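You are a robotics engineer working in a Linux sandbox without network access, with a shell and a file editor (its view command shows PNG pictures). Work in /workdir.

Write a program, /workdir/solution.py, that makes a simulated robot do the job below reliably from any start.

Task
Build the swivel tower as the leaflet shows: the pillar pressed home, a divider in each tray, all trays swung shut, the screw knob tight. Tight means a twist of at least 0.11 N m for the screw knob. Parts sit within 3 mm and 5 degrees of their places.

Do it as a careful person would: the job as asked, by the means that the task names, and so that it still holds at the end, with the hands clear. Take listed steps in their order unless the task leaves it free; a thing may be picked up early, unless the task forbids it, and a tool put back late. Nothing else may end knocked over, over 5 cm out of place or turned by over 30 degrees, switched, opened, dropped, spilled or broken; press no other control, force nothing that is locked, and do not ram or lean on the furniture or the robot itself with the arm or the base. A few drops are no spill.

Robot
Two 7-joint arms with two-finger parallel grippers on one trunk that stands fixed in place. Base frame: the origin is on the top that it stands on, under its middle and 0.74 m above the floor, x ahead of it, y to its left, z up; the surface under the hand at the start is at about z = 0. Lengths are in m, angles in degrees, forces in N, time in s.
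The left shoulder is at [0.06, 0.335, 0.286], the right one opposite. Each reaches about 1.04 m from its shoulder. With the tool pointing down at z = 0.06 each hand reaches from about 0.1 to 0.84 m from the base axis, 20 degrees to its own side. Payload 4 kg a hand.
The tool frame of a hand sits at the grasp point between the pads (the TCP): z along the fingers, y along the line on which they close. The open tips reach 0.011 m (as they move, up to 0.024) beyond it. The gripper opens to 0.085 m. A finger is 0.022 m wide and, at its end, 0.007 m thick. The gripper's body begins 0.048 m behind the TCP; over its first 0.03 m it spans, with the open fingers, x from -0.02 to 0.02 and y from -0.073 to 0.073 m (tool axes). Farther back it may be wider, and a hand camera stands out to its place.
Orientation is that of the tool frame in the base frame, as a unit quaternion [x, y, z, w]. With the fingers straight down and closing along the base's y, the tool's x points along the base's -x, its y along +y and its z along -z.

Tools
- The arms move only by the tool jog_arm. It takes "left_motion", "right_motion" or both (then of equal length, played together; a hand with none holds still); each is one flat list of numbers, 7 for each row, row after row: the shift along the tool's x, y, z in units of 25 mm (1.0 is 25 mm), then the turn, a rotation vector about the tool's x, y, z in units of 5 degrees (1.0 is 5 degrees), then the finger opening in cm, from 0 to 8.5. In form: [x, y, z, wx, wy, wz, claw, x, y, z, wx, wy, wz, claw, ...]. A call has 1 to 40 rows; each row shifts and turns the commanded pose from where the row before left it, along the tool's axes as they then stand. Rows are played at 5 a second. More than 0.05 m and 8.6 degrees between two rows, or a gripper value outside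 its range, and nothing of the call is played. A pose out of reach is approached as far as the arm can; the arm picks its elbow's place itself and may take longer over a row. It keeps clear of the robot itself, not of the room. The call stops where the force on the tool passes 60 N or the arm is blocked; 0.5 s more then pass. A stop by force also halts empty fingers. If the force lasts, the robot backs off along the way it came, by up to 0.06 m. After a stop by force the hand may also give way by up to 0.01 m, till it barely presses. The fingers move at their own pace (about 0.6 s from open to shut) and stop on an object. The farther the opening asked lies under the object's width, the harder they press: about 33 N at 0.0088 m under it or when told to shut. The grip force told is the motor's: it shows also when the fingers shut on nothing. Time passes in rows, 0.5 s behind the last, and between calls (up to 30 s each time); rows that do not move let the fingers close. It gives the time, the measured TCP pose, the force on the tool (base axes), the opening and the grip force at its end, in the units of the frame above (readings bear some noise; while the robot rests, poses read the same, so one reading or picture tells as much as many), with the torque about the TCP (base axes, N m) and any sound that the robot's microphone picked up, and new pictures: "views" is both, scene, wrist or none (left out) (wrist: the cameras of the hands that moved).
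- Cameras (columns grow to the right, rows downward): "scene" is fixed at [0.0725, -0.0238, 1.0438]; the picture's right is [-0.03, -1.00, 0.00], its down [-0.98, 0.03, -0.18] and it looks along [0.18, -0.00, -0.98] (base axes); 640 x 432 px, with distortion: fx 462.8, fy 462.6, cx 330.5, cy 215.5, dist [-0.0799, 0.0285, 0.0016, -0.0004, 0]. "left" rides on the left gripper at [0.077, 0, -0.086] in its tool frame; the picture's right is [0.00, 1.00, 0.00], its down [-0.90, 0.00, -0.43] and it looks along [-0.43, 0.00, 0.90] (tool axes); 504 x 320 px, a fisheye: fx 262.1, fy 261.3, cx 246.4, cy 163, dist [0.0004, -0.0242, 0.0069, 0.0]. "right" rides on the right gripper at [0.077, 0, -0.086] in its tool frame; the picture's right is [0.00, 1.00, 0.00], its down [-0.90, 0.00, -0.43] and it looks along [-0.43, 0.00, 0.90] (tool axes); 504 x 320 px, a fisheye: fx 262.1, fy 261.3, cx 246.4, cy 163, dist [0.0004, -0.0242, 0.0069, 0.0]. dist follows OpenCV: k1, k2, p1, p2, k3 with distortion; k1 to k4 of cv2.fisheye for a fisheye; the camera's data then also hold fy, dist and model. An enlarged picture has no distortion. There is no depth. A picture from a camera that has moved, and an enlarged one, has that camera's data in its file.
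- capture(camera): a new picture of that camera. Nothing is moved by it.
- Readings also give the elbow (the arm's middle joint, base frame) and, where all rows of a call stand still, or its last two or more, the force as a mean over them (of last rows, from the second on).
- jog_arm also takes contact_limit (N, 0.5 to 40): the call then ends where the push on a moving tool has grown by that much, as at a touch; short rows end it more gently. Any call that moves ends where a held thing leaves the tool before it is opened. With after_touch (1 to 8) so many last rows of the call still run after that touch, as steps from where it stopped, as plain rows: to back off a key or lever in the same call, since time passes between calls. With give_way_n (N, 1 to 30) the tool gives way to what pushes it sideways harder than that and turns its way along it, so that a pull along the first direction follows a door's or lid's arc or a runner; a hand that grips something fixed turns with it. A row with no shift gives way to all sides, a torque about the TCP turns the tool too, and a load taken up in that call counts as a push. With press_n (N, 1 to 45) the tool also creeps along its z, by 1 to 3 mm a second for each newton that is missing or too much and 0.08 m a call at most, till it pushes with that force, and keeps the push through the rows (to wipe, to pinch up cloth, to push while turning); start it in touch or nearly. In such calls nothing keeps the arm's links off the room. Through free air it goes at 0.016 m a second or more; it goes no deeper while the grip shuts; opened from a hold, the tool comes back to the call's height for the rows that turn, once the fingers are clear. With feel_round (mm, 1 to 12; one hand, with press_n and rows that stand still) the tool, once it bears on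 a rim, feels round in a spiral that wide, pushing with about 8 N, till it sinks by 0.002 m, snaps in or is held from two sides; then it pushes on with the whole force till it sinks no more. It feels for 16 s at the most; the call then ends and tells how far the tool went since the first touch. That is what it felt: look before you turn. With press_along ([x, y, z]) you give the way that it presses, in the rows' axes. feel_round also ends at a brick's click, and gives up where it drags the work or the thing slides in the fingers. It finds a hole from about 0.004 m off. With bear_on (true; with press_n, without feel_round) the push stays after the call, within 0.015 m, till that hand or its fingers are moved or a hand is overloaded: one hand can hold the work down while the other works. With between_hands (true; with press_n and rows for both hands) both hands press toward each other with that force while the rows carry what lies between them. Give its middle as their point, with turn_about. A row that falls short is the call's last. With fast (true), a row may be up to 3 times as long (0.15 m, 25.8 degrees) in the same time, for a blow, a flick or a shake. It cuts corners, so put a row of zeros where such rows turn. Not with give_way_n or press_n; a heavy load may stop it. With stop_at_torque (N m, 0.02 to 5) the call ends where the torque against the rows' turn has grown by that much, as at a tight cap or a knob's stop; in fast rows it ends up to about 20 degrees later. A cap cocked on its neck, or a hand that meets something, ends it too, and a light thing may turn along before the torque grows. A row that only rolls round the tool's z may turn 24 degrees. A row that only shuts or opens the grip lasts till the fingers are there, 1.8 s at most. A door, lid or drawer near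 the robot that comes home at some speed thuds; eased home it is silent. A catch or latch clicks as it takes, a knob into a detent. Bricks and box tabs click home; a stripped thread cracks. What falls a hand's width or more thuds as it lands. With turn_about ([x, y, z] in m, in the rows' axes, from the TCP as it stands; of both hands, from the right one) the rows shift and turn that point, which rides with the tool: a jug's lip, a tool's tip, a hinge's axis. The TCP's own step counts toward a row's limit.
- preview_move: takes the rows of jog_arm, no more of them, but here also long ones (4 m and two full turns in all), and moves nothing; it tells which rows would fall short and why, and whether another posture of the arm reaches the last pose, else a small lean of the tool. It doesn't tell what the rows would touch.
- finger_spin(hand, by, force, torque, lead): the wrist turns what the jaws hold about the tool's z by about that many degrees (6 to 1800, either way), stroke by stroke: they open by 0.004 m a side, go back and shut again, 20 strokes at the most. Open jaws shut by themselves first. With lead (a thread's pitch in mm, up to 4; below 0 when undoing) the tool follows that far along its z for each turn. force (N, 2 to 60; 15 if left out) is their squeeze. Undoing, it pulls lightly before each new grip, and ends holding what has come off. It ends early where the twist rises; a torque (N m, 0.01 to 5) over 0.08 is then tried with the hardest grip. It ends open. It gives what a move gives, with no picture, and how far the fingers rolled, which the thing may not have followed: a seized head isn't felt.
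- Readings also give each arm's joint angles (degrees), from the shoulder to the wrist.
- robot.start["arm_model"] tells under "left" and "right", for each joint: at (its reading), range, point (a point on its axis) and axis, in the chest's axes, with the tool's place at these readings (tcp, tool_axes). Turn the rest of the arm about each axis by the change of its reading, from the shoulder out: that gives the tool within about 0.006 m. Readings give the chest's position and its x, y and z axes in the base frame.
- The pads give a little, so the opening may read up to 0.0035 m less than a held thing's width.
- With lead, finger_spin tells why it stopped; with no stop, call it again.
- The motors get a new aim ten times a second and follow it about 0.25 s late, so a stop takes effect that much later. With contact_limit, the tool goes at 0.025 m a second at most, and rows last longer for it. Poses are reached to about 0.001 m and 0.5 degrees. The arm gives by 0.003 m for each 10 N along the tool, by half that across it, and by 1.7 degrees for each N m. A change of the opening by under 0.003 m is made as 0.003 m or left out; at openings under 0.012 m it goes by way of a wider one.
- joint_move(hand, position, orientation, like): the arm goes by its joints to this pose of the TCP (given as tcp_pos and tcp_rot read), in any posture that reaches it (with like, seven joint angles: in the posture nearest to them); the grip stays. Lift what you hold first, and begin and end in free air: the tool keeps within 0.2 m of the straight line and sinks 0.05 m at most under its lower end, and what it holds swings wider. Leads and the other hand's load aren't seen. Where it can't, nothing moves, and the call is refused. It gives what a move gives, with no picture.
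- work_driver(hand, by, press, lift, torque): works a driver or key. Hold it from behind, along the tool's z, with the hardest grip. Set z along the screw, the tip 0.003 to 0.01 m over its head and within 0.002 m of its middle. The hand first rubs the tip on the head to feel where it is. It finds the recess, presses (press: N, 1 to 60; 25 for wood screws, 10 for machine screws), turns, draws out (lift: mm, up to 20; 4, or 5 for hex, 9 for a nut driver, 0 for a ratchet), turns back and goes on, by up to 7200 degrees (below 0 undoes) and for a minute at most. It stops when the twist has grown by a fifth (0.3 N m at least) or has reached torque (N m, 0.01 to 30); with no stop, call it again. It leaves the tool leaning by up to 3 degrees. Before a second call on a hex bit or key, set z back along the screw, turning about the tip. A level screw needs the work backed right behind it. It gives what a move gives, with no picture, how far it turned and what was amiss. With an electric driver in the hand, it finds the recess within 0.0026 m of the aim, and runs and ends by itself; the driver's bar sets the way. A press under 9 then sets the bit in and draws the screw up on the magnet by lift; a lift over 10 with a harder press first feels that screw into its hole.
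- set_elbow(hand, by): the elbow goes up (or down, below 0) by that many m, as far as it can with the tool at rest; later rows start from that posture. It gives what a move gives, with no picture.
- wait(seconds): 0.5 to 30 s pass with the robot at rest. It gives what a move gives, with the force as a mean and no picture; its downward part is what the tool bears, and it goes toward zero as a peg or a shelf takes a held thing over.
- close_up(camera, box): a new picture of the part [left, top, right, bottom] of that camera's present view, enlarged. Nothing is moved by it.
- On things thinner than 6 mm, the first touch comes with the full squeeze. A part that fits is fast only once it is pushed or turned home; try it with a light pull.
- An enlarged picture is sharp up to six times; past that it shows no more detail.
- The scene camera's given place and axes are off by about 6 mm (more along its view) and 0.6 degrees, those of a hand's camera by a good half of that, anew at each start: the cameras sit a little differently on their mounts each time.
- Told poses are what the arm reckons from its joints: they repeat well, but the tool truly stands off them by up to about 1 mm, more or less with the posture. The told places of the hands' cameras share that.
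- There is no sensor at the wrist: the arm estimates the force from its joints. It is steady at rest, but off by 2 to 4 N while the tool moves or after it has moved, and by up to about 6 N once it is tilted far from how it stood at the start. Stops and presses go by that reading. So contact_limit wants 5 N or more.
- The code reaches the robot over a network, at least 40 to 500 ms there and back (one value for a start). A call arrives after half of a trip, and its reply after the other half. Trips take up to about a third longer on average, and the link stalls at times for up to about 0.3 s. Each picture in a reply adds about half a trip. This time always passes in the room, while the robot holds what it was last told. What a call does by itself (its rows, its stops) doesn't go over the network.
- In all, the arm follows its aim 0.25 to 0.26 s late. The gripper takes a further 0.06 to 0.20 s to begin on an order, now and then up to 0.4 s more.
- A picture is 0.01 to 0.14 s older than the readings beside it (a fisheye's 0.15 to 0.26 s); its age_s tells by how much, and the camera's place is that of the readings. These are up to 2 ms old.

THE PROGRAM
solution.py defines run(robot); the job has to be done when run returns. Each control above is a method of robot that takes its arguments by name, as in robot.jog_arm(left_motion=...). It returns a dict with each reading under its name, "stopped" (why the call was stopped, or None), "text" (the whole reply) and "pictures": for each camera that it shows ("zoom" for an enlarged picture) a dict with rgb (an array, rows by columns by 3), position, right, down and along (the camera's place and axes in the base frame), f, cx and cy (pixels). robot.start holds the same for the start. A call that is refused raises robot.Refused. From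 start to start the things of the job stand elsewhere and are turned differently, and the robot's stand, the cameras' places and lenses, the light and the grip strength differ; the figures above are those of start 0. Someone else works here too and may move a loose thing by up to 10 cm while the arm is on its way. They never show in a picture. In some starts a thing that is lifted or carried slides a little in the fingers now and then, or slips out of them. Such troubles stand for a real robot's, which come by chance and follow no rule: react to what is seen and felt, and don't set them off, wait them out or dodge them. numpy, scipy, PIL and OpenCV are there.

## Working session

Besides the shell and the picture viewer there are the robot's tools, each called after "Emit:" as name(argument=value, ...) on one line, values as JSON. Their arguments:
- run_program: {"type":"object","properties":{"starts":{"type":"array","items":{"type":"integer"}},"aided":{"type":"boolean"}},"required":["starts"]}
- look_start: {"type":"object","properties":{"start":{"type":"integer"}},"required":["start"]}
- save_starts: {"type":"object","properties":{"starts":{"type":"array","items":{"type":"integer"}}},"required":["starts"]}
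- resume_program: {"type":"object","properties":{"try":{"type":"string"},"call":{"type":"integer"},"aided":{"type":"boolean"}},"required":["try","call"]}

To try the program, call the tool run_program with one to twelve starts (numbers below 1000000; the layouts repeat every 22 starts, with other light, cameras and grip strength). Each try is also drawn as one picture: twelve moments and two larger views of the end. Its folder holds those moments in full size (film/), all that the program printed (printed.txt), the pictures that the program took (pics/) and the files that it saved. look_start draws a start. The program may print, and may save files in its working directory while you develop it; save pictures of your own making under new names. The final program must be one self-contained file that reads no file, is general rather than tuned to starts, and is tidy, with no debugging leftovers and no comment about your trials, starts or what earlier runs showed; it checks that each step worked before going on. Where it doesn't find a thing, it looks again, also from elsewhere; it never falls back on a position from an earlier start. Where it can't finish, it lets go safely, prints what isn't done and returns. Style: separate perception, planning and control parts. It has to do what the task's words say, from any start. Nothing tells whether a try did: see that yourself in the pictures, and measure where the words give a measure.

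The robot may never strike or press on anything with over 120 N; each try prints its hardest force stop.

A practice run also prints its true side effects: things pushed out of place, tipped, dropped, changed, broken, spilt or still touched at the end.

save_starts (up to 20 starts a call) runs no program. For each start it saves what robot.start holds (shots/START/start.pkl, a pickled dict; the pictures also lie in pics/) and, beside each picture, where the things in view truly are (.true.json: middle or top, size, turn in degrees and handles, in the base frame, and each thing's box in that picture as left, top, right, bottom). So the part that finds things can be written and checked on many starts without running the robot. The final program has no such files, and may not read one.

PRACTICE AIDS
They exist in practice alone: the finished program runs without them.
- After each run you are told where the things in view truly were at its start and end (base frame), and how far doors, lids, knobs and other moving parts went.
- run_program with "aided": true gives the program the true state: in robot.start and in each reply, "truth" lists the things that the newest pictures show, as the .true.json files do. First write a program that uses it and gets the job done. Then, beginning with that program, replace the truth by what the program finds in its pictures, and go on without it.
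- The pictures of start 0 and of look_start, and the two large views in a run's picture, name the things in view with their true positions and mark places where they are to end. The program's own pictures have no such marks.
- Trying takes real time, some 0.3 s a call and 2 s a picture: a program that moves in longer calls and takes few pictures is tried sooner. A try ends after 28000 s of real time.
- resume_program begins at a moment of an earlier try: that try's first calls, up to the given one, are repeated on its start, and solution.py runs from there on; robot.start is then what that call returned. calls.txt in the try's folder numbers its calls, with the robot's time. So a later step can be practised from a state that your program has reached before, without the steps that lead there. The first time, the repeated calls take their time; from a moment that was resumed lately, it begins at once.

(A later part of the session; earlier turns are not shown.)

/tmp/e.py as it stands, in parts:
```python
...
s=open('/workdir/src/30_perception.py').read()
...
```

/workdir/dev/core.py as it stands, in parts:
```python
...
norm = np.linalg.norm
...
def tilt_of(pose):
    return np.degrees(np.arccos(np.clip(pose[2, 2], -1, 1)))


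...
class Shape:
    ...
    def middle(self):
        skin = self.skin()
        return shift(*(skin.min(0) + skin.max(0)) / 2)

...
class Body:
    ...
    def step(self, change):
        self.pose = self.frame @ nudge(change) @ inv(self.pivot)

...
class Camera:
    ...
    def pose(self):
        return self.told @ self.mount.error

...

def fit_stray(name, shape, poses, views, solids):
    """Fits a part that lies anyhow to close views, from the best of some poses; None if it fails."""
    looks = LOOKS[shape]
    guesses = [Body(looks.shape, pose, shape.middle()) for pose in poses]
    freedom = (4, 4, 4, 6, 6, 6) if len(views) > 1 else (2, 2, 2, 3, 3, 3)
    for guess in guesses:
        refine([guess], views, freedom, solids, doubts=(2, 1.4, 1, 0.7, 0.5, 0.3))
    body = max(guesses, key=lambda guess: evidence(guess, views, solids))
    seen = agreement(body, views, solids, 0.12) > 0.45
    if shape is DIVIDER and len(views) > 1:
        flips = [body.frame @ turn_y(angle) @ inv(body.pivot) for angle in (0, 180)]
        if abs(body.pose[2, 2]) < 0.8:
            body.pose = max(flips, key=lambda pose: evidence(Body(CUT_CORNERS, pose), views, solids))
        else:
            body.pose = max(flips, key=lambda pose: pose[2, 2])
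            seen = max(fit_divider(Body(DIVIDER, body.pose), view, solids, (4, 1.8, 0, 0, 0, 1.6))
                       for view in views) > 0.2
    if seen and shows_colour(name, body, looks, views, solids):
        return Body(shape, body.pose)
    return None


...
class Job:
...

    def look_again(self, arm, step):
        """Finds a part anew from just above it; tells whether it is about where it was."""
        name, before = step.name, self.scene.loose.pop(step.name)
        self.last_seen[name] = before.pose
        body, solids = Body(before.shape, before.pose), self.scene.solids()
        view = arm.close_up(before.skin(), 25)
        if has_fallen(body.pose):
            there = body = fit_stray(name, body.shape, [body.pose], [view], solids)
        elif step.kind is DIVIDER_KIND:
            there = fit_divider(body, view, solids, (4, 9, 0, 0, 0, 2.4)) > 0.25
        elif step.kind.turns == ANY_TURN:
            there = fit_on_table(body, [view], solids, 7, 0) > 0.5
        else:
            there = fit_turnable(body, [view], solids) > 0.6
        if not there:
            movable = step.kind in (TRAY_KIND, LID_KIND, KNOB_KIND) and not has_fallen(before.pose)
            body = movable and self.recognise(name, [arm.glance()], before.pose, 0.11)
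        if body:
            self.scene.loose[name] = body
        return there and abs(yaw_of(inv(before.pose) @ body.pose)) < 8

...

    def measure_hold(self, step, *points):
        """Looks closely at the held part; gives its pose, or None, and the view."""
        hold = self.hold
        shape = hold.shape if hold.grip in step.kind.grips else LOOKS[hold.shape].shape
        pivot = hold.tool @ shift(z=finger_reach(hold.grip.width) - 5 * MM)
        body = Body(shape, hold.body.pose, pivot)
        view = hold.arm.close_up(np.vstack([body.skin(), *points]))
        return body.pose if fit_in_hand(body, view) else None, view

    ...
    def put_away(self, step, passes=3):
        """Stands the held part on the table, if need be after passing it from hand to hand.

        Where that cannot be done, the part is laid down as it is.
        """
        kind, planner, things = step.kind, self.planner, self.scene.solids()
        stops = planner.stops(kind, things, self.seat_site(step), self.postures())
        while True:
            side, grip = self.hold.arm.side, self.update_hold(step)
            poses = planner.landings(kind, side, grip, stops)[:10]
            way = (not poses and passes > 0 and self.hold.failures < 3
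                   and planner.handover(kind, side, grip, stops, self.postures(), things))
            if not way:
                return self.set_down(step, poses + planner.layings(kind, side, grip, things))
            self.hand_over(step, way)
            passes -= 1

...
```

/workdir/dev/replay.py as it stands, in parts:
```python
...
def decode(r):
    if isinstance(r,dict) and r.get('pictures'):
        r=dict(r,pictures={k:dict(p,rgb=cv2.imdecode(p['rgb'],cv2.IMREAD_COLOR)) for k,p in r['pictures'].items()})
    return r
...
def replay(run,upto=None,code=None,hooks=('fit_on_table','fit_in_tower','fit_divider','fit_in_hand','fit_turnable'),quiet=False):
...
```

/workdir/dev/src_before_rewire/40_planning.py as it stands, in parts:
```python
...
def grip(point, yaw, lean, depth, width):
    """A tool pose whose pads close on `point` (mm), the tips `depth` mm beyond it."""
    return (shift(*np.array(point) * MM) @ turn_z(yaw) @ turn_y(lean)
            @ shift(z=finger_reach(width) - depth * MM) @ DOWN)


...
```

Emit:
run_program(starts=[0,12,10,3], aided=true)

```text
start 0: the program ran to its end; ended at 982 s after 389 calls; force stops 0; side effects: none; picture: runs/019_start0/film.png
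truly, at the start (base frame, m): tower foot middle [0.259, -0.058, 0.076], turned 17.0 degrees; blue round tray middle [0.276, -0.271, 0.012], turned -22.0 degrees; white divider middle [0.48, -0.233, 0.018], turned 0.0 degrees; green round tray middle [0.207, 0.213, 0.012], turned -80.0 degrees; white divider middle [0.48, -0.259, 0.018], turned 0.0 degrees; yellow round tray middle [0.396, -0.148, 0.012], turned -1.0 degrees; white divider middle [0.48, -0.285, 0.018], turned 0.0 degrees; orange round tray middle [0.266, 0.096, 0.012], turned -78.0 degrees; white divider middle [0.48, -0.311, 0.018], turned 0.0 degrees; red round tray middle [0.449, 0.125, 0.012], turned 102.0 degrees; white divider middle [0.48, -0.337, 0.018], turned 0.0 degrees; tower lid middle [0.419, -0.006, 0.012], turned -77.0 degrees; white pillar middle [0.475, -0.13, 0.068], turned -90.0 degrees; screw knob middle [0.379, -0.297, 0.011], turned 85.0 degrees; leaflet middle [0.639, -0.09, 0.133], turned -90.0 degrees; jute twine reel middle [0.395, 0.215, 0.022], turned -90.0 degrees
truly, at the end (base frame, m): tower foot middle [0.261, -0.133, 0.076], turned 7.0 degrees; blue round tray middle [0.267, -0.134, 0.027], turned 6.0 degrees; white divider middle [0.268, -0.141, 0.028], turned -174.0 degrees; green round tray middle [0.207, 0.213, 0.012], turned -80.0 degrees; white divider middle [0.48, -0.259, 0.018], turned 0.0 degrees; yellow round tray middle [0.396, -0.148, 0.012], turned -1.0 degrees; white divider middle [0.48, -0.285, 0.018], turned 0.0 degrees; orange round tray middle [0.266, 0.096, 0.012], turned -78.0 degrees; white divider middle [0.48, -0.311, 0.018], turned 0.0 degrees; red round tray middle [0.449, 0.125, 0.012], turned 102.0 degrees; white divider middle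 [0.48, -0.337, 0.018], turned 0.0 degrees; tower lid middle [0.419, -0.006, 0.012], turned -77.0 degrees; white pillar middle [0.219, -0.147, 0.08], turned 84.0 degrees; screw knob middle [0.445, 0.059, 0.011], turned 75.0 degrees; jute twine reel middle [0.395, 0.215, 0.022], turned -90.0 degrees; leaflet middle [0.639, -0.09, 0.133], turned -90.0 degrees
pillar: DROPPED at call 20 [402.0, -114.0, 202.0]
pillar: the right arm has no free way
pillar: the right arm has no free way
ok pillar 139
blue tray: DROPPED at call 149 [291.0, -172.0, 210.0]
ok blue tray 192
divider of the blue tray: DROPPED at call 202 [399.0, -198.0, 134.0]
divider of the blue tray: no hand can get at it
ok divider of the blue tray 302
knob: DROPPED at call 312 [341.0, -227.0, 122.0]
knob: the fingers closed to 0.0 mm
ok knob 388

start 12: the program crashed; ended at 1108 s after 302 calls; force stops 0; side effects: none; picture: runs/019_start12/film.png
truly, at the start (base frame, m): tower foot middle [0.229, -0.074, 0.076], turned 15.0 degrees; blue round tray middle [0.055, -0.162, 0.012], turned 12.0 degrees; white divider middle [0.48, -0.233, 0.018], turned 0.0 degrees; green round tray middle [0.279, 0.23, 0.012], turned 180.0 degrees; white divider middle [0.48, -0.259, 0.018], turned 0.0 degrees; yellow round tray middle [0.352, -0.293, 0.012], turned -167.0 degrees; white divider middle [0.48, -0.285, 0.018], turned 0.0 degrees; orange round tray middle [0.196, 0.106, 0.012], turned -102.0 degrees; white divider middle [0.48, -0.311, 0.018], turned 0.0 degrees; red round tray middle [0.356, 0.097, 0.012], turned -96.0 degrees; white divider middle [0.48, -0.337, 0.018], turned 0.0 degrees; tower lid middle [0.462, -0.038, 0.012], turned 19.0 degrees; white pillar middle [0.475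, -0.13, 0.068], turned -90.0 degrees; screw knob middle [0.399, -0.17, 0.011], turned -168.0 degrees; leaflet middle [0.642, -0.084, 0.133], turned -90.0 degrees; jute twine reel middle [0.395, 0.215, 0.022], turned -90.0 degrees
truly, at the end (base frame, m): tower foot middle [0.228, -0.074, 0.076], turned 15.0 degrees; blue round tray middle [0.234, -0.074, 0.027], turned 15.0 degrees; white divider middle [0.479, -0.226, 0.016], turned 0.0 degrees; green round tray middle [0.279, 0.23, 0.012], turned 180.0 degrees; white divider middle [0.48, -0.259, 0.018], turned 0.0 degrees; yellow round tray middle [0.352, -0.293, 0.012], turned -167.0 degrees; white divider middle [0.48, -0.285, 0.018], turned 0.0 degrees; orange round tray middle [0.196, 0.106, 0.012], turned -102.0 degrees; white divider middle [0.48, -0.311, 0.018], turned 0.0 degrees; red round tray middle [0.356, 0.097, 0.012], turned -96.0 degrees; white divider middle [0.48, -0.337, 0.018], turned 0.0 degrees; tower lid middle [0.462, -0.038, 0.012], turned 19.0 degrees; white pillar middle [0.189, -0.094, 0.08], turned -120.0 degrees; screw knob middle [0.399, -0.17, 0.011], turned -168.0 degrees; leaflet middle [0.642, -0.084, 0.133], turned -90.0 degrees; yellow pot lid middle [0.49, -0.448, 0.013], turned -90.0 degrees
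ok pillar 29
blue tray: DROPPED at call 39 [122.0, -180.0, 186.0]
blue tray: it is nowhere to be seen
ok blue tray 233
divider of the blue tray: DROPPED at call 242 [463.0, -236.0, 128.0]
Traceback (most recent call last):
  File "solution.py", line 2779, in run
    _go(_job(robot))
    ~~~^^^^^^^^^^^^^
  File "solution.py", line 2807, in _go
    try: job.persist(step, action); print("ok", step.name, job.robot._n)
         ~~~~~~~~~~~^^^^^^^^^^^^^^
  File "solution.py", line 2105, in persist
    return action(step)
  File "solution.py", line 2117, in add
    self.fetch(step)
    ~~~~~~~~~~^^^^^^
  File "solution.py", line 2360, in fetch
    self.travel(arm, shift(z=self.planner.HOVER) @ low, dip=self.planner.HOVER)
    ~~~~~~~~~~~^^^^^^^^^^^^^^^^^^^^^^^^^^^^^^^^^^^^^^^^^^^^^^^^^^^^^^^^^^^^^^^^
  File "solution.py", line 2290, in travel
    self.take(arm, route)
    ~~~~~~~~~^^^^^^^^^^^^
  File "solution.py", line 2283, in take
    arm.take(route)
    ~~~~~~~~^^^^^^^
  File "solution.py", line 1956, in take
    self.follow(way)
    ~~~~~~~~~~~^^^^^
  File "solution.py", line 1948, in follow
    short = self.play([*poses, poses[-1]])[1]
            ~~~~~~~~~^^^^^^^^^^^^^^^^^^^^^
  File "solution.py", line 1933, in play
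    reply = self.robot.jog_arm(**{f"{self.side}_motion": self.rows(part)}, **options)
  File "solution.py", line 2747, in call
    if reply["clock"] - s._t0 > LIMIT: raise RuntimeError("dev time limit")
                                       ^^^^^^^^^^^^^^^^^^^^^^^^^^^^^^^^^^^^
RuntimeError: dev time limit

start 10: the program ran to its end; ended at 626 s after 247 calls; force stops 0; side effects: none; picture: runs/019_start10/film.png
truly, at the start (base frame, m): tower foot middle [0.236, -0.008, 0.076], turned -77.0 degrees; blue round tray middle [0.067, -0.183, 0.012], turned -48.0 degrees; white divider middle [0.43, -0.183, 0.018], turned 0.0 degrees; green round tray middle [0.183, 0.285, 0.012], turned -100.0 degrees; white divider middle [0.43, -0.209, 0.018], turned 0.0 degrees; yellow round tray middle [0.258, -0.155, 0.012], turned 76.0 degrees; white divider middle [0.43, -0.235, 0.018], turned 0.0 degrees; orange round tray middle [0.216, 0.151, 0.012], turned -90.0 degrees; white divider middle [0.43, -0.261, 0.018], turned 0.0 degrees; red round tray middle [0.365, 0.182, 0.012], turned -83.0 degrees; white divider middle [0.43, -0.287, 0.018], turned 0.0 degrees; tower lid middle [0.404, 0.046, 0.012], turned -76.0 degrees; white pillar middle [0.425, -0.08, 0.068], turned -90.0 degrees; screw knob middle [0.179, -0.262, 0.011], turned 13.0 degrees; jute twine reel middle [0.345, 0.265, 0.022], turned -90.0 degrees; leaflet middle [0.585, -0.055, 0.133], turned -89.0 degrees
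truly, at the end (base frame, m): tower foot middle [0.236, -0.007, 0.076], turned -77.0 degrees; blue round tray middle [0.235, -0.013, 0.027], turned -78.0 degrees; white divider middle [0.345, -0.115, 0.01], turned 44.0 degrees; green round tray middle [0.183, 0.285, 0.012], turned -100.0 degrees; white divider middle [0.43, -0.209, 0.018], turned 0.0 degrees; yellow round tray middle [0.176, -0.151, 0.012], turned 77.0 degrees; white divider middle [0.43, -0.235, 0.018], turned 0.0 degrees; orange round tray middle [0.216, 0.151, 0.012], turned -90.0 degrees; white divider middle [0.43, -0.261, 0.018], turned 0.0 degrees; red round tray middle [0.365, 0.182, 0.012], turned -83.0 degrees; white divider middle [0.43, -0.287, 0.018], turned 0.0 degrees; tower lid middle [0.404, 0.046, 0.012], turned -76.0 degrees; white pillar middle [0.218, 0.034, 0.08], turned -107.0 degrees; screw knob middle [0.179, -0.262, 0.011], turned 13.0 degrees; sloping panel middle [0.305, -0.489, 0.043], turned -90.0 degrees; medium slotted panel middle [0.42, -0.65, 0.03], turned -90.0 degrees
ok pillar 30
ok blue tray 64
divider of the blue tray: DROPPED at call 73 [304.0, -85.0, 196.0]
divider of the blue tray: no hand can get at it
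divider of the blue tray: no hand can get at it
divider of the blue tray: no hand can get at it
divider of the blue tray: no hand can get at it
divider of the blue tray: no hand can get at it
divider of the blue tray: no hand can get at it
divider of the blue tray: no hand can get at it
divider of the blue tray: the fingers closed to 0.0 mm
divider of the blue tray: the fingers closed to 0.0 mm
FAILED the divider of the blue tray would not go into its place

start 3: the program ran to its end; ended at 832 s after 306 calls; force stops 0; side effects: none; picture: runs/019_start3/film.png
truly, at the start (base frame, m): tower foot middle [0.262, -0.054, 0.076], turned 74.0 degrees; blue round tray middle [0.186, -0.24, 0.012], turned 156.0 degrees; white divider middle [0.48, -0.233, 0.018], turned 0.0 degrees; green round tray middle [0.261, 0.223, 0.012], turned -100.0 degrees; white divider middle [0.48, -0.259, 0.018], turned 0.0 degrees; yellow round tray middle [0.35, -0.295, 0.012], turned 79.0 degrees; white divider middle [0.48, -0.285, 0.018], turned 0.0 degrees; orange round tray middle [0.248, 0.105, 0.012], turned -84.0 degrees; white divider middle [0.48, -0.311, 0.018], turned 0.0 degrees; red round tray middle [0.462, 0.104, 0.012], turned -92.0 degrees; white divider middle [0.48, -0.337, 0.018], turned 0.0 degrees; tower lid middle [0.414, -0.014, 0.012], turned -87.0 degrees; white pillar middle [0.475, -0.13, 0.068], turned -90.0 degrees; screw knob middle [0.574, -0.347, 0.011], turned -66.0 degrees; jute twine reel middle [0.395, 0.215, 0.022], turned -90.0 degrees; sloping panel middle [0.355, -0.437, 0.043], turned -90.0 degrees
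truly, at the end (base frame, m): tower foot middle [0.262, -0.055, 0.076], turned 74.0 degrees; blue round tray middle [0.266, -0.05, 0.027], turned 73.0 degrees; white divider middle [0.386, -0.147, 0.01], turned 146.0 degrees; green round tray middle [0.261, 0.223, 0.012], turned -100.0 degrees; white divider middle [0.48, -0.259, 0.018], turned 0.0 degrees; yellow round tray middle [0.35, -0.295, 0.012], turned 79.0 degrees; white divider middle [0.272, -0.053, 0.028], turned -106.0 degrees; orange round tray middle [0.248, 0.105, 0.012], turned -84.0 degrees; white divider middle [0.48, -0.311, 0.018], turned 0.0 degrees; red round tray middle [0.462, 0.104, 0.012], turned -92.0 degrees; white divider middle [0.48, -0.337, 0.018], turned 0.0 degrees; tower lid middle [0.432, -0.041, 0.012], turned 90.0 degrees; white pillar middle [0.259, -0.099, 0.08], turned -125.0 degrees; screw knob middle [0.574, -0.347, 0.011], turned -66.0 degrees; leaflet middle [0.644, -0.088, 0.133], turned -90.0 degrees; sloping panel middle [0.355, -0.437, 0.043], turned -90.0 degrees
pillar: DROPPED at call 20 [294.0, -103.0, 271.0]
ok pillar 88
ok blue tray 110
divider of the blue tray: DROPPED at call 119 [340.0, -104.0, 178.0]
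divider of the blue tray: no hand can get at it
divider of the blue tray: no hand can get at it
ok divider of the blue tray 260
lid: DROPPED at call 270 [286.0, -48.0, 200.0]
ok lid 305
```

```bash
cd /workdir/dev; cat > r9.py <<'E'
"""r9.py run...: replays rescue runs, prints a timeline and dumps /tmp/res_RUN.pkl (guess calls with views and truth)"""
from replay import *; import replay as R, time
np.set_printoptions(precision=3,suppress=True,linewidth=200)
NAMES=lambda n:'white divider' if 'divider' in n else {'knob':'screw knob','pillar':'white pillar','lid':'tower lid'}.get(n,n.replace(' ',' round '))
for run in sys.argv[1:]:
    out=[]; om=R.module; st={}
    def module(path):
        m=om(path); names={getattr(m,k):k for k in ('TRAY','DIVIDER','PILLAR','LID','KNOB','FOOT','STAND','RACK')}
        def truth(name):
            rb=st['job'].robot; T={}
            for k in range(max(rb.n-6,0),rb.n+1):
                r=rb.log[k][2]
                if isinstance(r,dict) and r.get('pictures'):
                    for t in r.get('truth',[]):
                        if t['name']==NAMES(name): T[tuple(t['centre'])]=t
            return list(T.values())
        def err(name,shape,pose):
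            c=(pose@shape.middle())[:3,3]; T=truth(name)
            if not T: return f'{(c*1000).round().astype(int).tolist()} no truth'
            t=min(T,key=lambda t:np.linalg.norm(c-t['centre'])); return f"{(c*1000).round().astype(int).tolist()} e{((c-t['centre'])*1000).round().astype(int).tolist()} t{m.tilt_of(pose):.0f}/{t.get('tilt')}".replace(', ',',')
        pv=lambda v:(dict(v.picture,rgb=cv2.imencode('.png',v.picture['rgb'])[1]),v.mount.error,[(s.pose,s.half,s.round,s.bore) for s in v.cover])
        def wrap(cls,name,after):
            f=getattr(cls,name)
            def g(*a,**k):
                if cls is m.Job: st['job']=a[0]
                t0=time.time(); r=f(*a,**k); s=after(r,*a,**k)
                if s: print(f"  {st['job'].robot.n} {name} {s} {time.time()-t0:.0f}s")
                return r
            setattr(cls,name,g)
        def guesses(r,sc,name,shape,views,near,reach):
            out.append(dict(run=run,n=st['job'].robot.n,name=name,shape=names[shape],views=[pv(v) for v in views],near=near,reach=reach,truth=truth(name),foot=sc.foot,
                **{k:{n:(names[b.shape],b.pose) for n,b in getattr(sc,k).items()} for k in('fixed','loose','built')},top=[b.pose for b in r[:10]]))
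            return f"#{len(out)-1} {reach} "+(err(name,shape,r[0].pose) if r else 'none')+(f" truth {[(np.array(t['centre'])*1000).round().astype(int).tolist() for t in truth(name)][:1]}" if reach>0.1 else '')
        wrap(m.Job,'survey',lambda r,*a:None); wrap(m.Job,'persist',lambda r,*a:None); wrap(m.Scene,'guesses',guesses)
        wrap(m,'fit_stray',lambda r,name,shape,poses,views,solids: f"v{len(views)} "+(err(name,shape,r.pose) if r else 'None'))
        wrap(m.Job,'plan',lambda r,j,step: f"{r[0].side} lean{r[0].grip.lean:.0f} w{r[0].grip.width*1000:.0f} c{r[0].cost:.1f} {r[1]}")
        wrap(m.Job,'hand_over',lambda r,j,step,way: f"lean{way.grip.lean:.0f}")
        wrap(m.Job,'set_down',lambda r,j,step,poses: str((j.scene.loose[step.name].pose[:3,3]*1000).round())+f" t{m.tilt_of(j.scene.loose[step.name].pose):.0f}")
        wrap(m.Job,'look_again',lambda r,j,arm,step: 'no' if not r else None)
        wrap(m.Job,'measure_hold',lambda r,j,step,*p: 'None' if r[0] is None else err(step.name,j.hold.shape,r[0]) if j.hold.grip not in step.kind.grips else None)
        return m
    R.module=module
    try: replay(run,hooks=())
    finally: R.module=om; pickle.dump(out,open(f'/tmp/res_{run}.pkl','wb'))
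E
export OMP_NUM_THREADS=1 OPENBLAS_NUM_THREADS=1; (timeout 570 python3 r9.py 019_start0 > /tmp/a.txt 2>&1 & timeout 570 python3 r9.py 019_start3 > /tmp/b.txt 2>&1; wait); cat /tmp/a.txt /tmp/b.txt | cut -c1-130
```

```text
  9 plan right lean0 w16 c0.0 True 1s
[20] pillar: DROPPED at call 0 [402.0, -114.0, 202.0]
  30 guesses #0 0.19 [474,-129,62] e[-1,1,-6] t180/0 truth [[475, -130, 68]] 4s
  36 guesses #1 0.09 [474,-128,64] e[-1,2,-4] t180/0 4s
  36 fit_stray v3 [474,-128,64] e[-1,2,-4] t180/0 2s
  36 plan left lean180 w16 c2.0 False 18s
  39 fit_stray v1 [476,-129,63] e[1,1,-5] t180/0 0s
  45 measure_hold [476,-129,108] e[1,1,-7] t180/0 0s
  52 set_down [355.  32. 128.] t180 0s
  52 plan left lean180 w16 c2.0 False 18s
  54 fit_stray v1 [356,33,60] e[2,0,-4] t180/0 0s
  60 measure_hold [356,34,104] e[1,0,-6] t180/0 0s
  63 measure_hold [360,-53,229] e[1,-5,-2] t90/90 0s
  68 hand_over lean0 1s
  74 set_down [386. 151.   0.] t0 0s
  74 plan right lean0 w16 c0.0 True 3s
  76 look_again no 0s
  83 guesses #2 0.19 [387,151,63] e[0,1,-1] t180/180 truth [[387, 150, 64]] 6s
  89 guesses #3 0.09 [388,150,66] e[1,0,2] t180/180 4s
  89 fit_stray v3 [388,150,66] e[1,0,2] t180/180 2s
  89 plan left lean180 w16 c2.0 False 18s
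  91 fit_stray v1 [388,149,67] e[1,-1,3] t180/180 0s
  97 measure_hold [387,149,112] e[0,0,2] t179/180 0s
[100] pillar: the right arm has no free way
  102 measure_hold [361,-53,228] e[1,2,-2] t90/90 0s
[103] pillar: the right arm has no free way
  105 measure_hold [361,-53,228] e[1,2,-2] t90/90 0s
  108 measure_hold [361,-52,228] e[1,3,-2] t90/90 0s
  113 hand_over lean0 1s
  119 set_down [386. 151.   0.] t0 0s
  119 plan right lean0 w16 c0.0 True 3s
[139] ok pillar 0
  139 plan left lean0 w5 c0.6 True 1s
[149] blue tray: DROPPED at call 0 [291.0, -172.0, 210.0]
  165 guesses #4 0.19 [276,-223,21] e[2,-2,-1] t12/12 truth [[274, -221, 22]] 30s
  171 guesses #5 0.09 [276,-222,24] e[2,-1,2] t13/12 16s
  171 fit_stray v3 [276,-222,24] e[2,-1,2] t13/12 2s
  171 plan right lean12 w5 c1.4 True 1s
  174 fit_stray v1 [276,-222,21] e[2,-1,-1] t12/12 0s
[192] ok blue tray 0
  192 plan left lean24 w3 c1.4 True 0s
[202] divider of the blue tray: DROPPED at call 0 [399.0, -198.0, 134.0]
  213 guesses #6 0.19 [487,-296,16] e[7,-11,-2] t81/0 truth [[415, -228, 11]] 6s
  219 guesses #7 0.09 [479,-271,19] e[-1,-12,1] t69/0 6s
  219 fit_stray v3 None 1s
  226 guesses #8 0.09 [325,-393,18] e[-155,-56,0] t22/0 4s
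  226 fit_stray v3 None 1s
  232 guesses #9 0.09 [480,-297,18] e[0,-12,0] t68/0 6s
  232 fit_stray v3 [479,-297,17] e[-1,-12,-1] t73/0 1s
[232] divider of the blue tray: no hand can get at it
  240 guesses #10 0.19 [415,-226,12] e[0,2,1] t81/94 truth [[415, -228, 11]] 11s
  246 guesses #11 0.09 [415,-226,16] e[0,2,5] t93/94 9s
  246 fit_stray v3 [415,-226,16] e[0,2,5] t95/94 1s
  246 plan left lean90 w20 c0.7 False 4s
  249 fit_stray v1 [416,-227,13] e[1,1,2] t95/94 0s
  255 measure_hold [416,-226,60] e[1,1,2] t93/92 0s
  258 measure_hold [352,-151,222] e[1,1,0] t69/70 0s
  264 hand_over lean55 0s
  265 measure_hold [352,-147,219] e[1,5,-4] t74/69 0s
  268 measure_hold [256,-90,200] e[0,4,-3] t29/25 0s
  274 hand_over lean0 0s
  282 set_down [296.   1.   0.] t0 0s
  282 plan left lean24 w3 c0.9 True 0s
[302] ok divider of the blue tray 0
  302 plan right lean0 w28 c1.1 True 2s
[312] knob: DROPPED at call 0 [341.0, -227.0, 122.0]
  322 guesses #12 0.19 [328,-302,13] e[-2,2,2] t165/180 truth [[330, -304, 11]] 4s
  328 guesses #13 0.09 [331,-302,16] e[1,2,5] t179/180 3s
  328 fit_stray v3 [331,-302,16] e[1,2,5] t179/180 1s
  328 plan left lean180 w18 c2.6 False 4s
  331 fit_stray v1 [330,-303,14] e[0,1,3] t178/180 0s
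[334] knob: the fingers closed to 0.0 mm
  338 plan left lean180 w18 c2.9 False 4s
  340 fit_stray v1 [328, -301, 13] no truth 0s
  346 measure_hold [329,-300,56] e[2,1,-1] t177/179 0s
  350 set_down [325.   3.  21.] t179 0s
  350 plan right lean180 w18 c2.0 False 4s
  353 fit_stray v1 [326, 2, 12] no truth 0s
  359 measure_hold [328,2,56] e[2,1,-1] t177/179 0s
  364 measure_hold [361,33,228] e[1,3,-2] t90/88 0s
  370 hand_over lean0 1s
  376 set_down [446. -89.   0.] t0 0s
  376 plan left lean0 w28 c0.0 True 1s
  388 set_down [446.  61.   0.] t0 0s
[388] ok knob 0
  9 plan left lean0 w16 c0.0 True 1s
[20] pillar: DROPPED at call 0 [294.0, -103.0, 271.0]
  29 guesses #0 0.19 [372,-113,64] e[-1,-1,0] t0/0 truth [[373, -112, 64]] 6s
  35 guesses #1 0.09 [372,-113,60] e[-1,-1,-4] t180/0 8s
  35 fit_stray v3 None 2s
  42 guesses #2 0.09 [532,-278,14] e[159,-166,-50] t89/0 3s
  42 fit_stray v3 None 1s
  49 guesses #3 0.09 [545,-14,17] e[172,98,-47] t103/0 7s
  49 fit_stray v3 None 2s
  55 guesses #4 0.09 [501,97,37] e[128,209,-27] t74/0 3s
  55 fit_stray v3 None 1s
  62 guesses #5 0.19 [377,-95,67] e[4,17,3] t18/0 truth [[373, -112, 64]] 5s
  69 guesses #6 0.09 [374,-112,65] e[1,0,1] t0/0 3s
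  69 fit_stray v3 [374,-112,67] e[1,0,3] t0/0 1s
  69 plan left lean0 w16 c0.0 True 3s
[88] ok pillar 0
  88 plan left lean12 w5 c1.3 True 1s
[110] ok blue tray 0
  110 plan left lean24 w3 c1.7 True 0s
[119] divider of the blue tray: DROPPED at call 0 [340.0, -104.0, 178.0]
  129 guesses #7 0.19 [478,-216,49] e[-2,43,31] t66/0 truth [[386, -147, 10]] 12s
  136 guesses #8 0.09 [546,-223,16] e[66,36,-2] t12/0 8s
  136 fit_stray v3 None 2s
  142 guesses #9 0.09 [478,-228,22] e[-2,31,4] t35/0 11s
  142 fit_stray v3 [534,-284,10] e[54,1,-8] t65/0 2s
[142] divider of the blue tray: no hand can get at it
  150 guesses #10 0.19 [432,-464,22] e[-48,-127,4] t14/0 truth [[386, -147, 10]] 9s
  156 guesses #11 0.09 [458,-399,16] e[-22,-62,-2] t2/0 6s
  156 fit_stray v3 None 2s
  162 guesses #12 0.09 [479,-246,19] e[-1,13,1] t77/0 10s
  162 fit_stray v3 None 2s
  168 guesses #13 0.09 [455,-340,32] e[-25,-3,14] t26/0 6s
  168 fit_stray v3 [477,-343,43] e[-3,-6,25] t9/0 2s
  168 plan right lean24 w3 c1.0 True 0s
  171 fit_stray v1 None 0s
  171 look_again no 0s
  177 guesses #14 0.19 [477,-237,9] e[-3,22,-9] t31/0 truth [[386, -147, 10]] 9s
  183 guesses #15 0.09 [479,-247,19] e[-1,12,1] t78/0 10s
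  183 fit_stray v3 [478,-247,20] e[-2,12,2] t101/0 2s
  183 plan left lean90 w20 c1.5 False 4s
  186 fit_stray v1 None 0s
  186 look_again no 0s
  193 guesses #16 0.19 [323,-90,25] e[-63,57,15] t33/0 truth [[386, -147, 10]] 8s
  199 guesses #17 0.09 [328,-58,10] e[-58,89,0] t5/0 6s
  199 fit_stray v3 [313,-89,42] e[-73,58,32] t69/0 1s
  199 plan right lean30 w3 c1.5 True 0s
  202 fit_stray v1 None 0s
  202 look_again no 0s
  208 guesses #18 0.19 [306,-93,14] e[-80,54,4] t90/0 truth [[386, -147, 10]] 10s
  214 guesses #19 0.09 [329,-47,23] e[-57,100,13] t25/0 5s
  214 fit_stray v3 None 1s
  220 guesses #20 0.09 [253,13,7] e[-133,160,-3] t3/0 6s
  220 fit_stray v3 None 1s
  226 guesses #21 0.09 [534,-295,10] e[54,-10,-8] t66/0 6s
  226 fit_stray v3 [534,-295,10] e[54,-10,-8] t66/0 1s
[226] divider of the blue tray: no hand can get at it
  234 guesses #22 0.19 [533,-316,8] e[53,-5,-10] t66/0 truth [[386, -147, 10]] 7s
  240 guesses #23 0.09 [479,-286,23] e[-1,-1,5] t1/0 5s
  240 fit_stray v3 [478,-285,22] e[-2,0,4] t1/0 1s
  240 plan left lean24 w3 c1.7 True 0s
[260] ok divider of the blue tray 0
  260 plan right lean0 w17 c0.3 True 1s
[270] lid: DROPPED at call 0 [286.0, -48.0, 200.0]
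  286 guesses #24 0.19 [286,-44,51] e[2,-1,0] t1/0 truth [[284, -43, 51]] 24s
  292 guesses #25 0.09 [286,-43,53] e[2,0,2] t1/0 19s
  292 fit_stray v3 [286,-44,53] e[2,-1,2] t1/0 2s
  292 plan left lean0 w17 c0.1 True 1s
  305 set_down [444. -31.   0.] t0 0s
[305] ok lid 0
```

```bash
cd /workdir/dev; export OMP_NUM_THREADS=1 OPENBLAS_NUM_THREADS=1; (timeout 570 python3 r9.py 019_start10 > /tmp/a.txt 2>&1 & timeout 570 python3 r9.py 019_start12 > /tmp/b.txt 2>&1; wait); cat /tmp/a.txt /tmp/b.txt | grep -v "fit_stray v3 None" | cut -c1-130; mkdir -p data; cp /tmp/res_019* /tmp/drops.pkl data/
```

```text
  9 plan left lean0 w16 c0.0 True 3s
[30] ok pillar 0
  30 plan left lean0 w5 c0.7 False 13s
  43 set_down [ 276. -279.    0.] t0 0s
  43 plan left lean0 w5 c0.6 True 1s
[64] ok blue tray 0
  64 plan left lean30 w3 c1.3 True 0s
[73] divider of the blue tray: DROPPED at call 0 [304.0, -85.0, 196.0]
  83 guesses #0 0.19 [430,-229,16] e[0,6,-2] t54/0 truth [[345, -115, 10]] 13s
  90 guesses #1 0.09 [432,-185,6] e[2,24,-12] t24/0 9s
  96 guesses #2 0.09 [483,-239,27] e[53,-4,9] t70/0 8s
  102 guesses #3 0.09 [238,30,42] e[-107,145,32] t91/0 10s
  108 guesses #4 0.09 [201,24,39] e[-144,139,29] t89/0 10s
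  114 guesses #5 0.19 [260,-55,10] e[-85,60,0] t64/0 truth [[345, -115, 10]] 9s
  120 guesses #6 0.09 [268,11,64] e[-77,126,54] t93/0 5s
  120 fit_stray v3 [268,11,64] e[-77,126,54] t87/0 1s
[120] divider of the blue tray: no hand can get at it
  129 guesses #7 0.19 [188,-38,9] e[-157,77,-1] t60/0 truth [[345, -115, 10]] 7s
  135 guesses #8 0.09 [228,-63,12] e[-117,52,2] t63/0 5s
  135 fit_stray v3 [255,-58,10] e[-90,57,0] t46/0 1s
[135] divider of the blue tray: no hand can get at it
  143 guesses #9 0.19 [202,41,10] e[-143,156,0] t57/0 truth [[345, -115, 10]] 6s
  149 guesses #10 0.09 [238,58,16] e[-107,173,6] t8/0 5s
  149 fit_stray v3 [243,53,11] e[-102,168,1] t38/0 1s
[149] divider of the blue tray: no hand can get at it
  157 guesses #11 0.19 [260,-54,12] e[-85,61,2] t66/0 truth [[345, -115, 10]] 7s
  163 guesses #12 0.09 [266,13,66] e[-79,128,56] t91/0 11s
  163 fit_stray v3 [266,13,66] e[-79,128,56] t90/0 2s
[163] divider of the blue tray: no hand can get at it
  171 guesses #13 0.19 [294,-14,11] e[-51,101,1] t69/0 truth [[345, -115, 10]] 13s
  177 guesses #14 0.09 [296,28,19] e[-49,143,9] t11/0 11s
  183 guesses #15 0.09 [225,-50,46] e[-120,65,36] t53/0 11s
  183 fit_stray v3 [246,54,7] e[-99,169,-3] t142/0 1s
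[183] divider of the blue tray: no hand can get at it
  191 guesses #16 0.19 [260,-54,12] e[-85,61,2] t64/0 truth [[345, -115, 10]] 13s
  197 guesses #17 0.09 [266,13,65] e[-79,128,55] t90/0 10s
  197 fit_stray v3 [266,13,66] e[-79,128,56] t90/0 2s
[197] divider of the blue tray: no hand can get at it
  205 guesses #18 0.19 [181,-4,11] e[-164,111,1] t66/0 truth [[345, -115, 10]] 12s
  211 guesses #19 0.09 [238,29,61] e[-107,144,51] t89/0 7s
  211 fit_stray v3 [181,-3,14] e[-164,112,4] t74/0 1s
[211] divider of the blue tray: no hand can get at it
  219 guesses #20 0.19 [233,-60,13] e[-112,55,3] t68/0 truth [[345, -115, 10]] 6s
  225 guesses #21 0.09 [226,-132,41] e[-119,-17,31] t82/0 5s
  225 fit_stray v3 [304,-19,53] e[-41,96,43] t84/0 1s
  225 plan left lean125 w3 c0.7 False 2s
  230 fit_stray v1 [305,-19,53] e[-40,96,43] t86/0 0s
[233] divider of the blue tray: the fingers closed to 0.0 mm
  237 plan left lean125 w3 c2.5 False 2s
  239 fit_stray v1 [306,-20,53] e[-39,95,43] t88/0 0s
[242] divider of the blue tray: the fingers closed to 0.0 mm
[246] FAILED the divider of the blue tray would not go into its place
```

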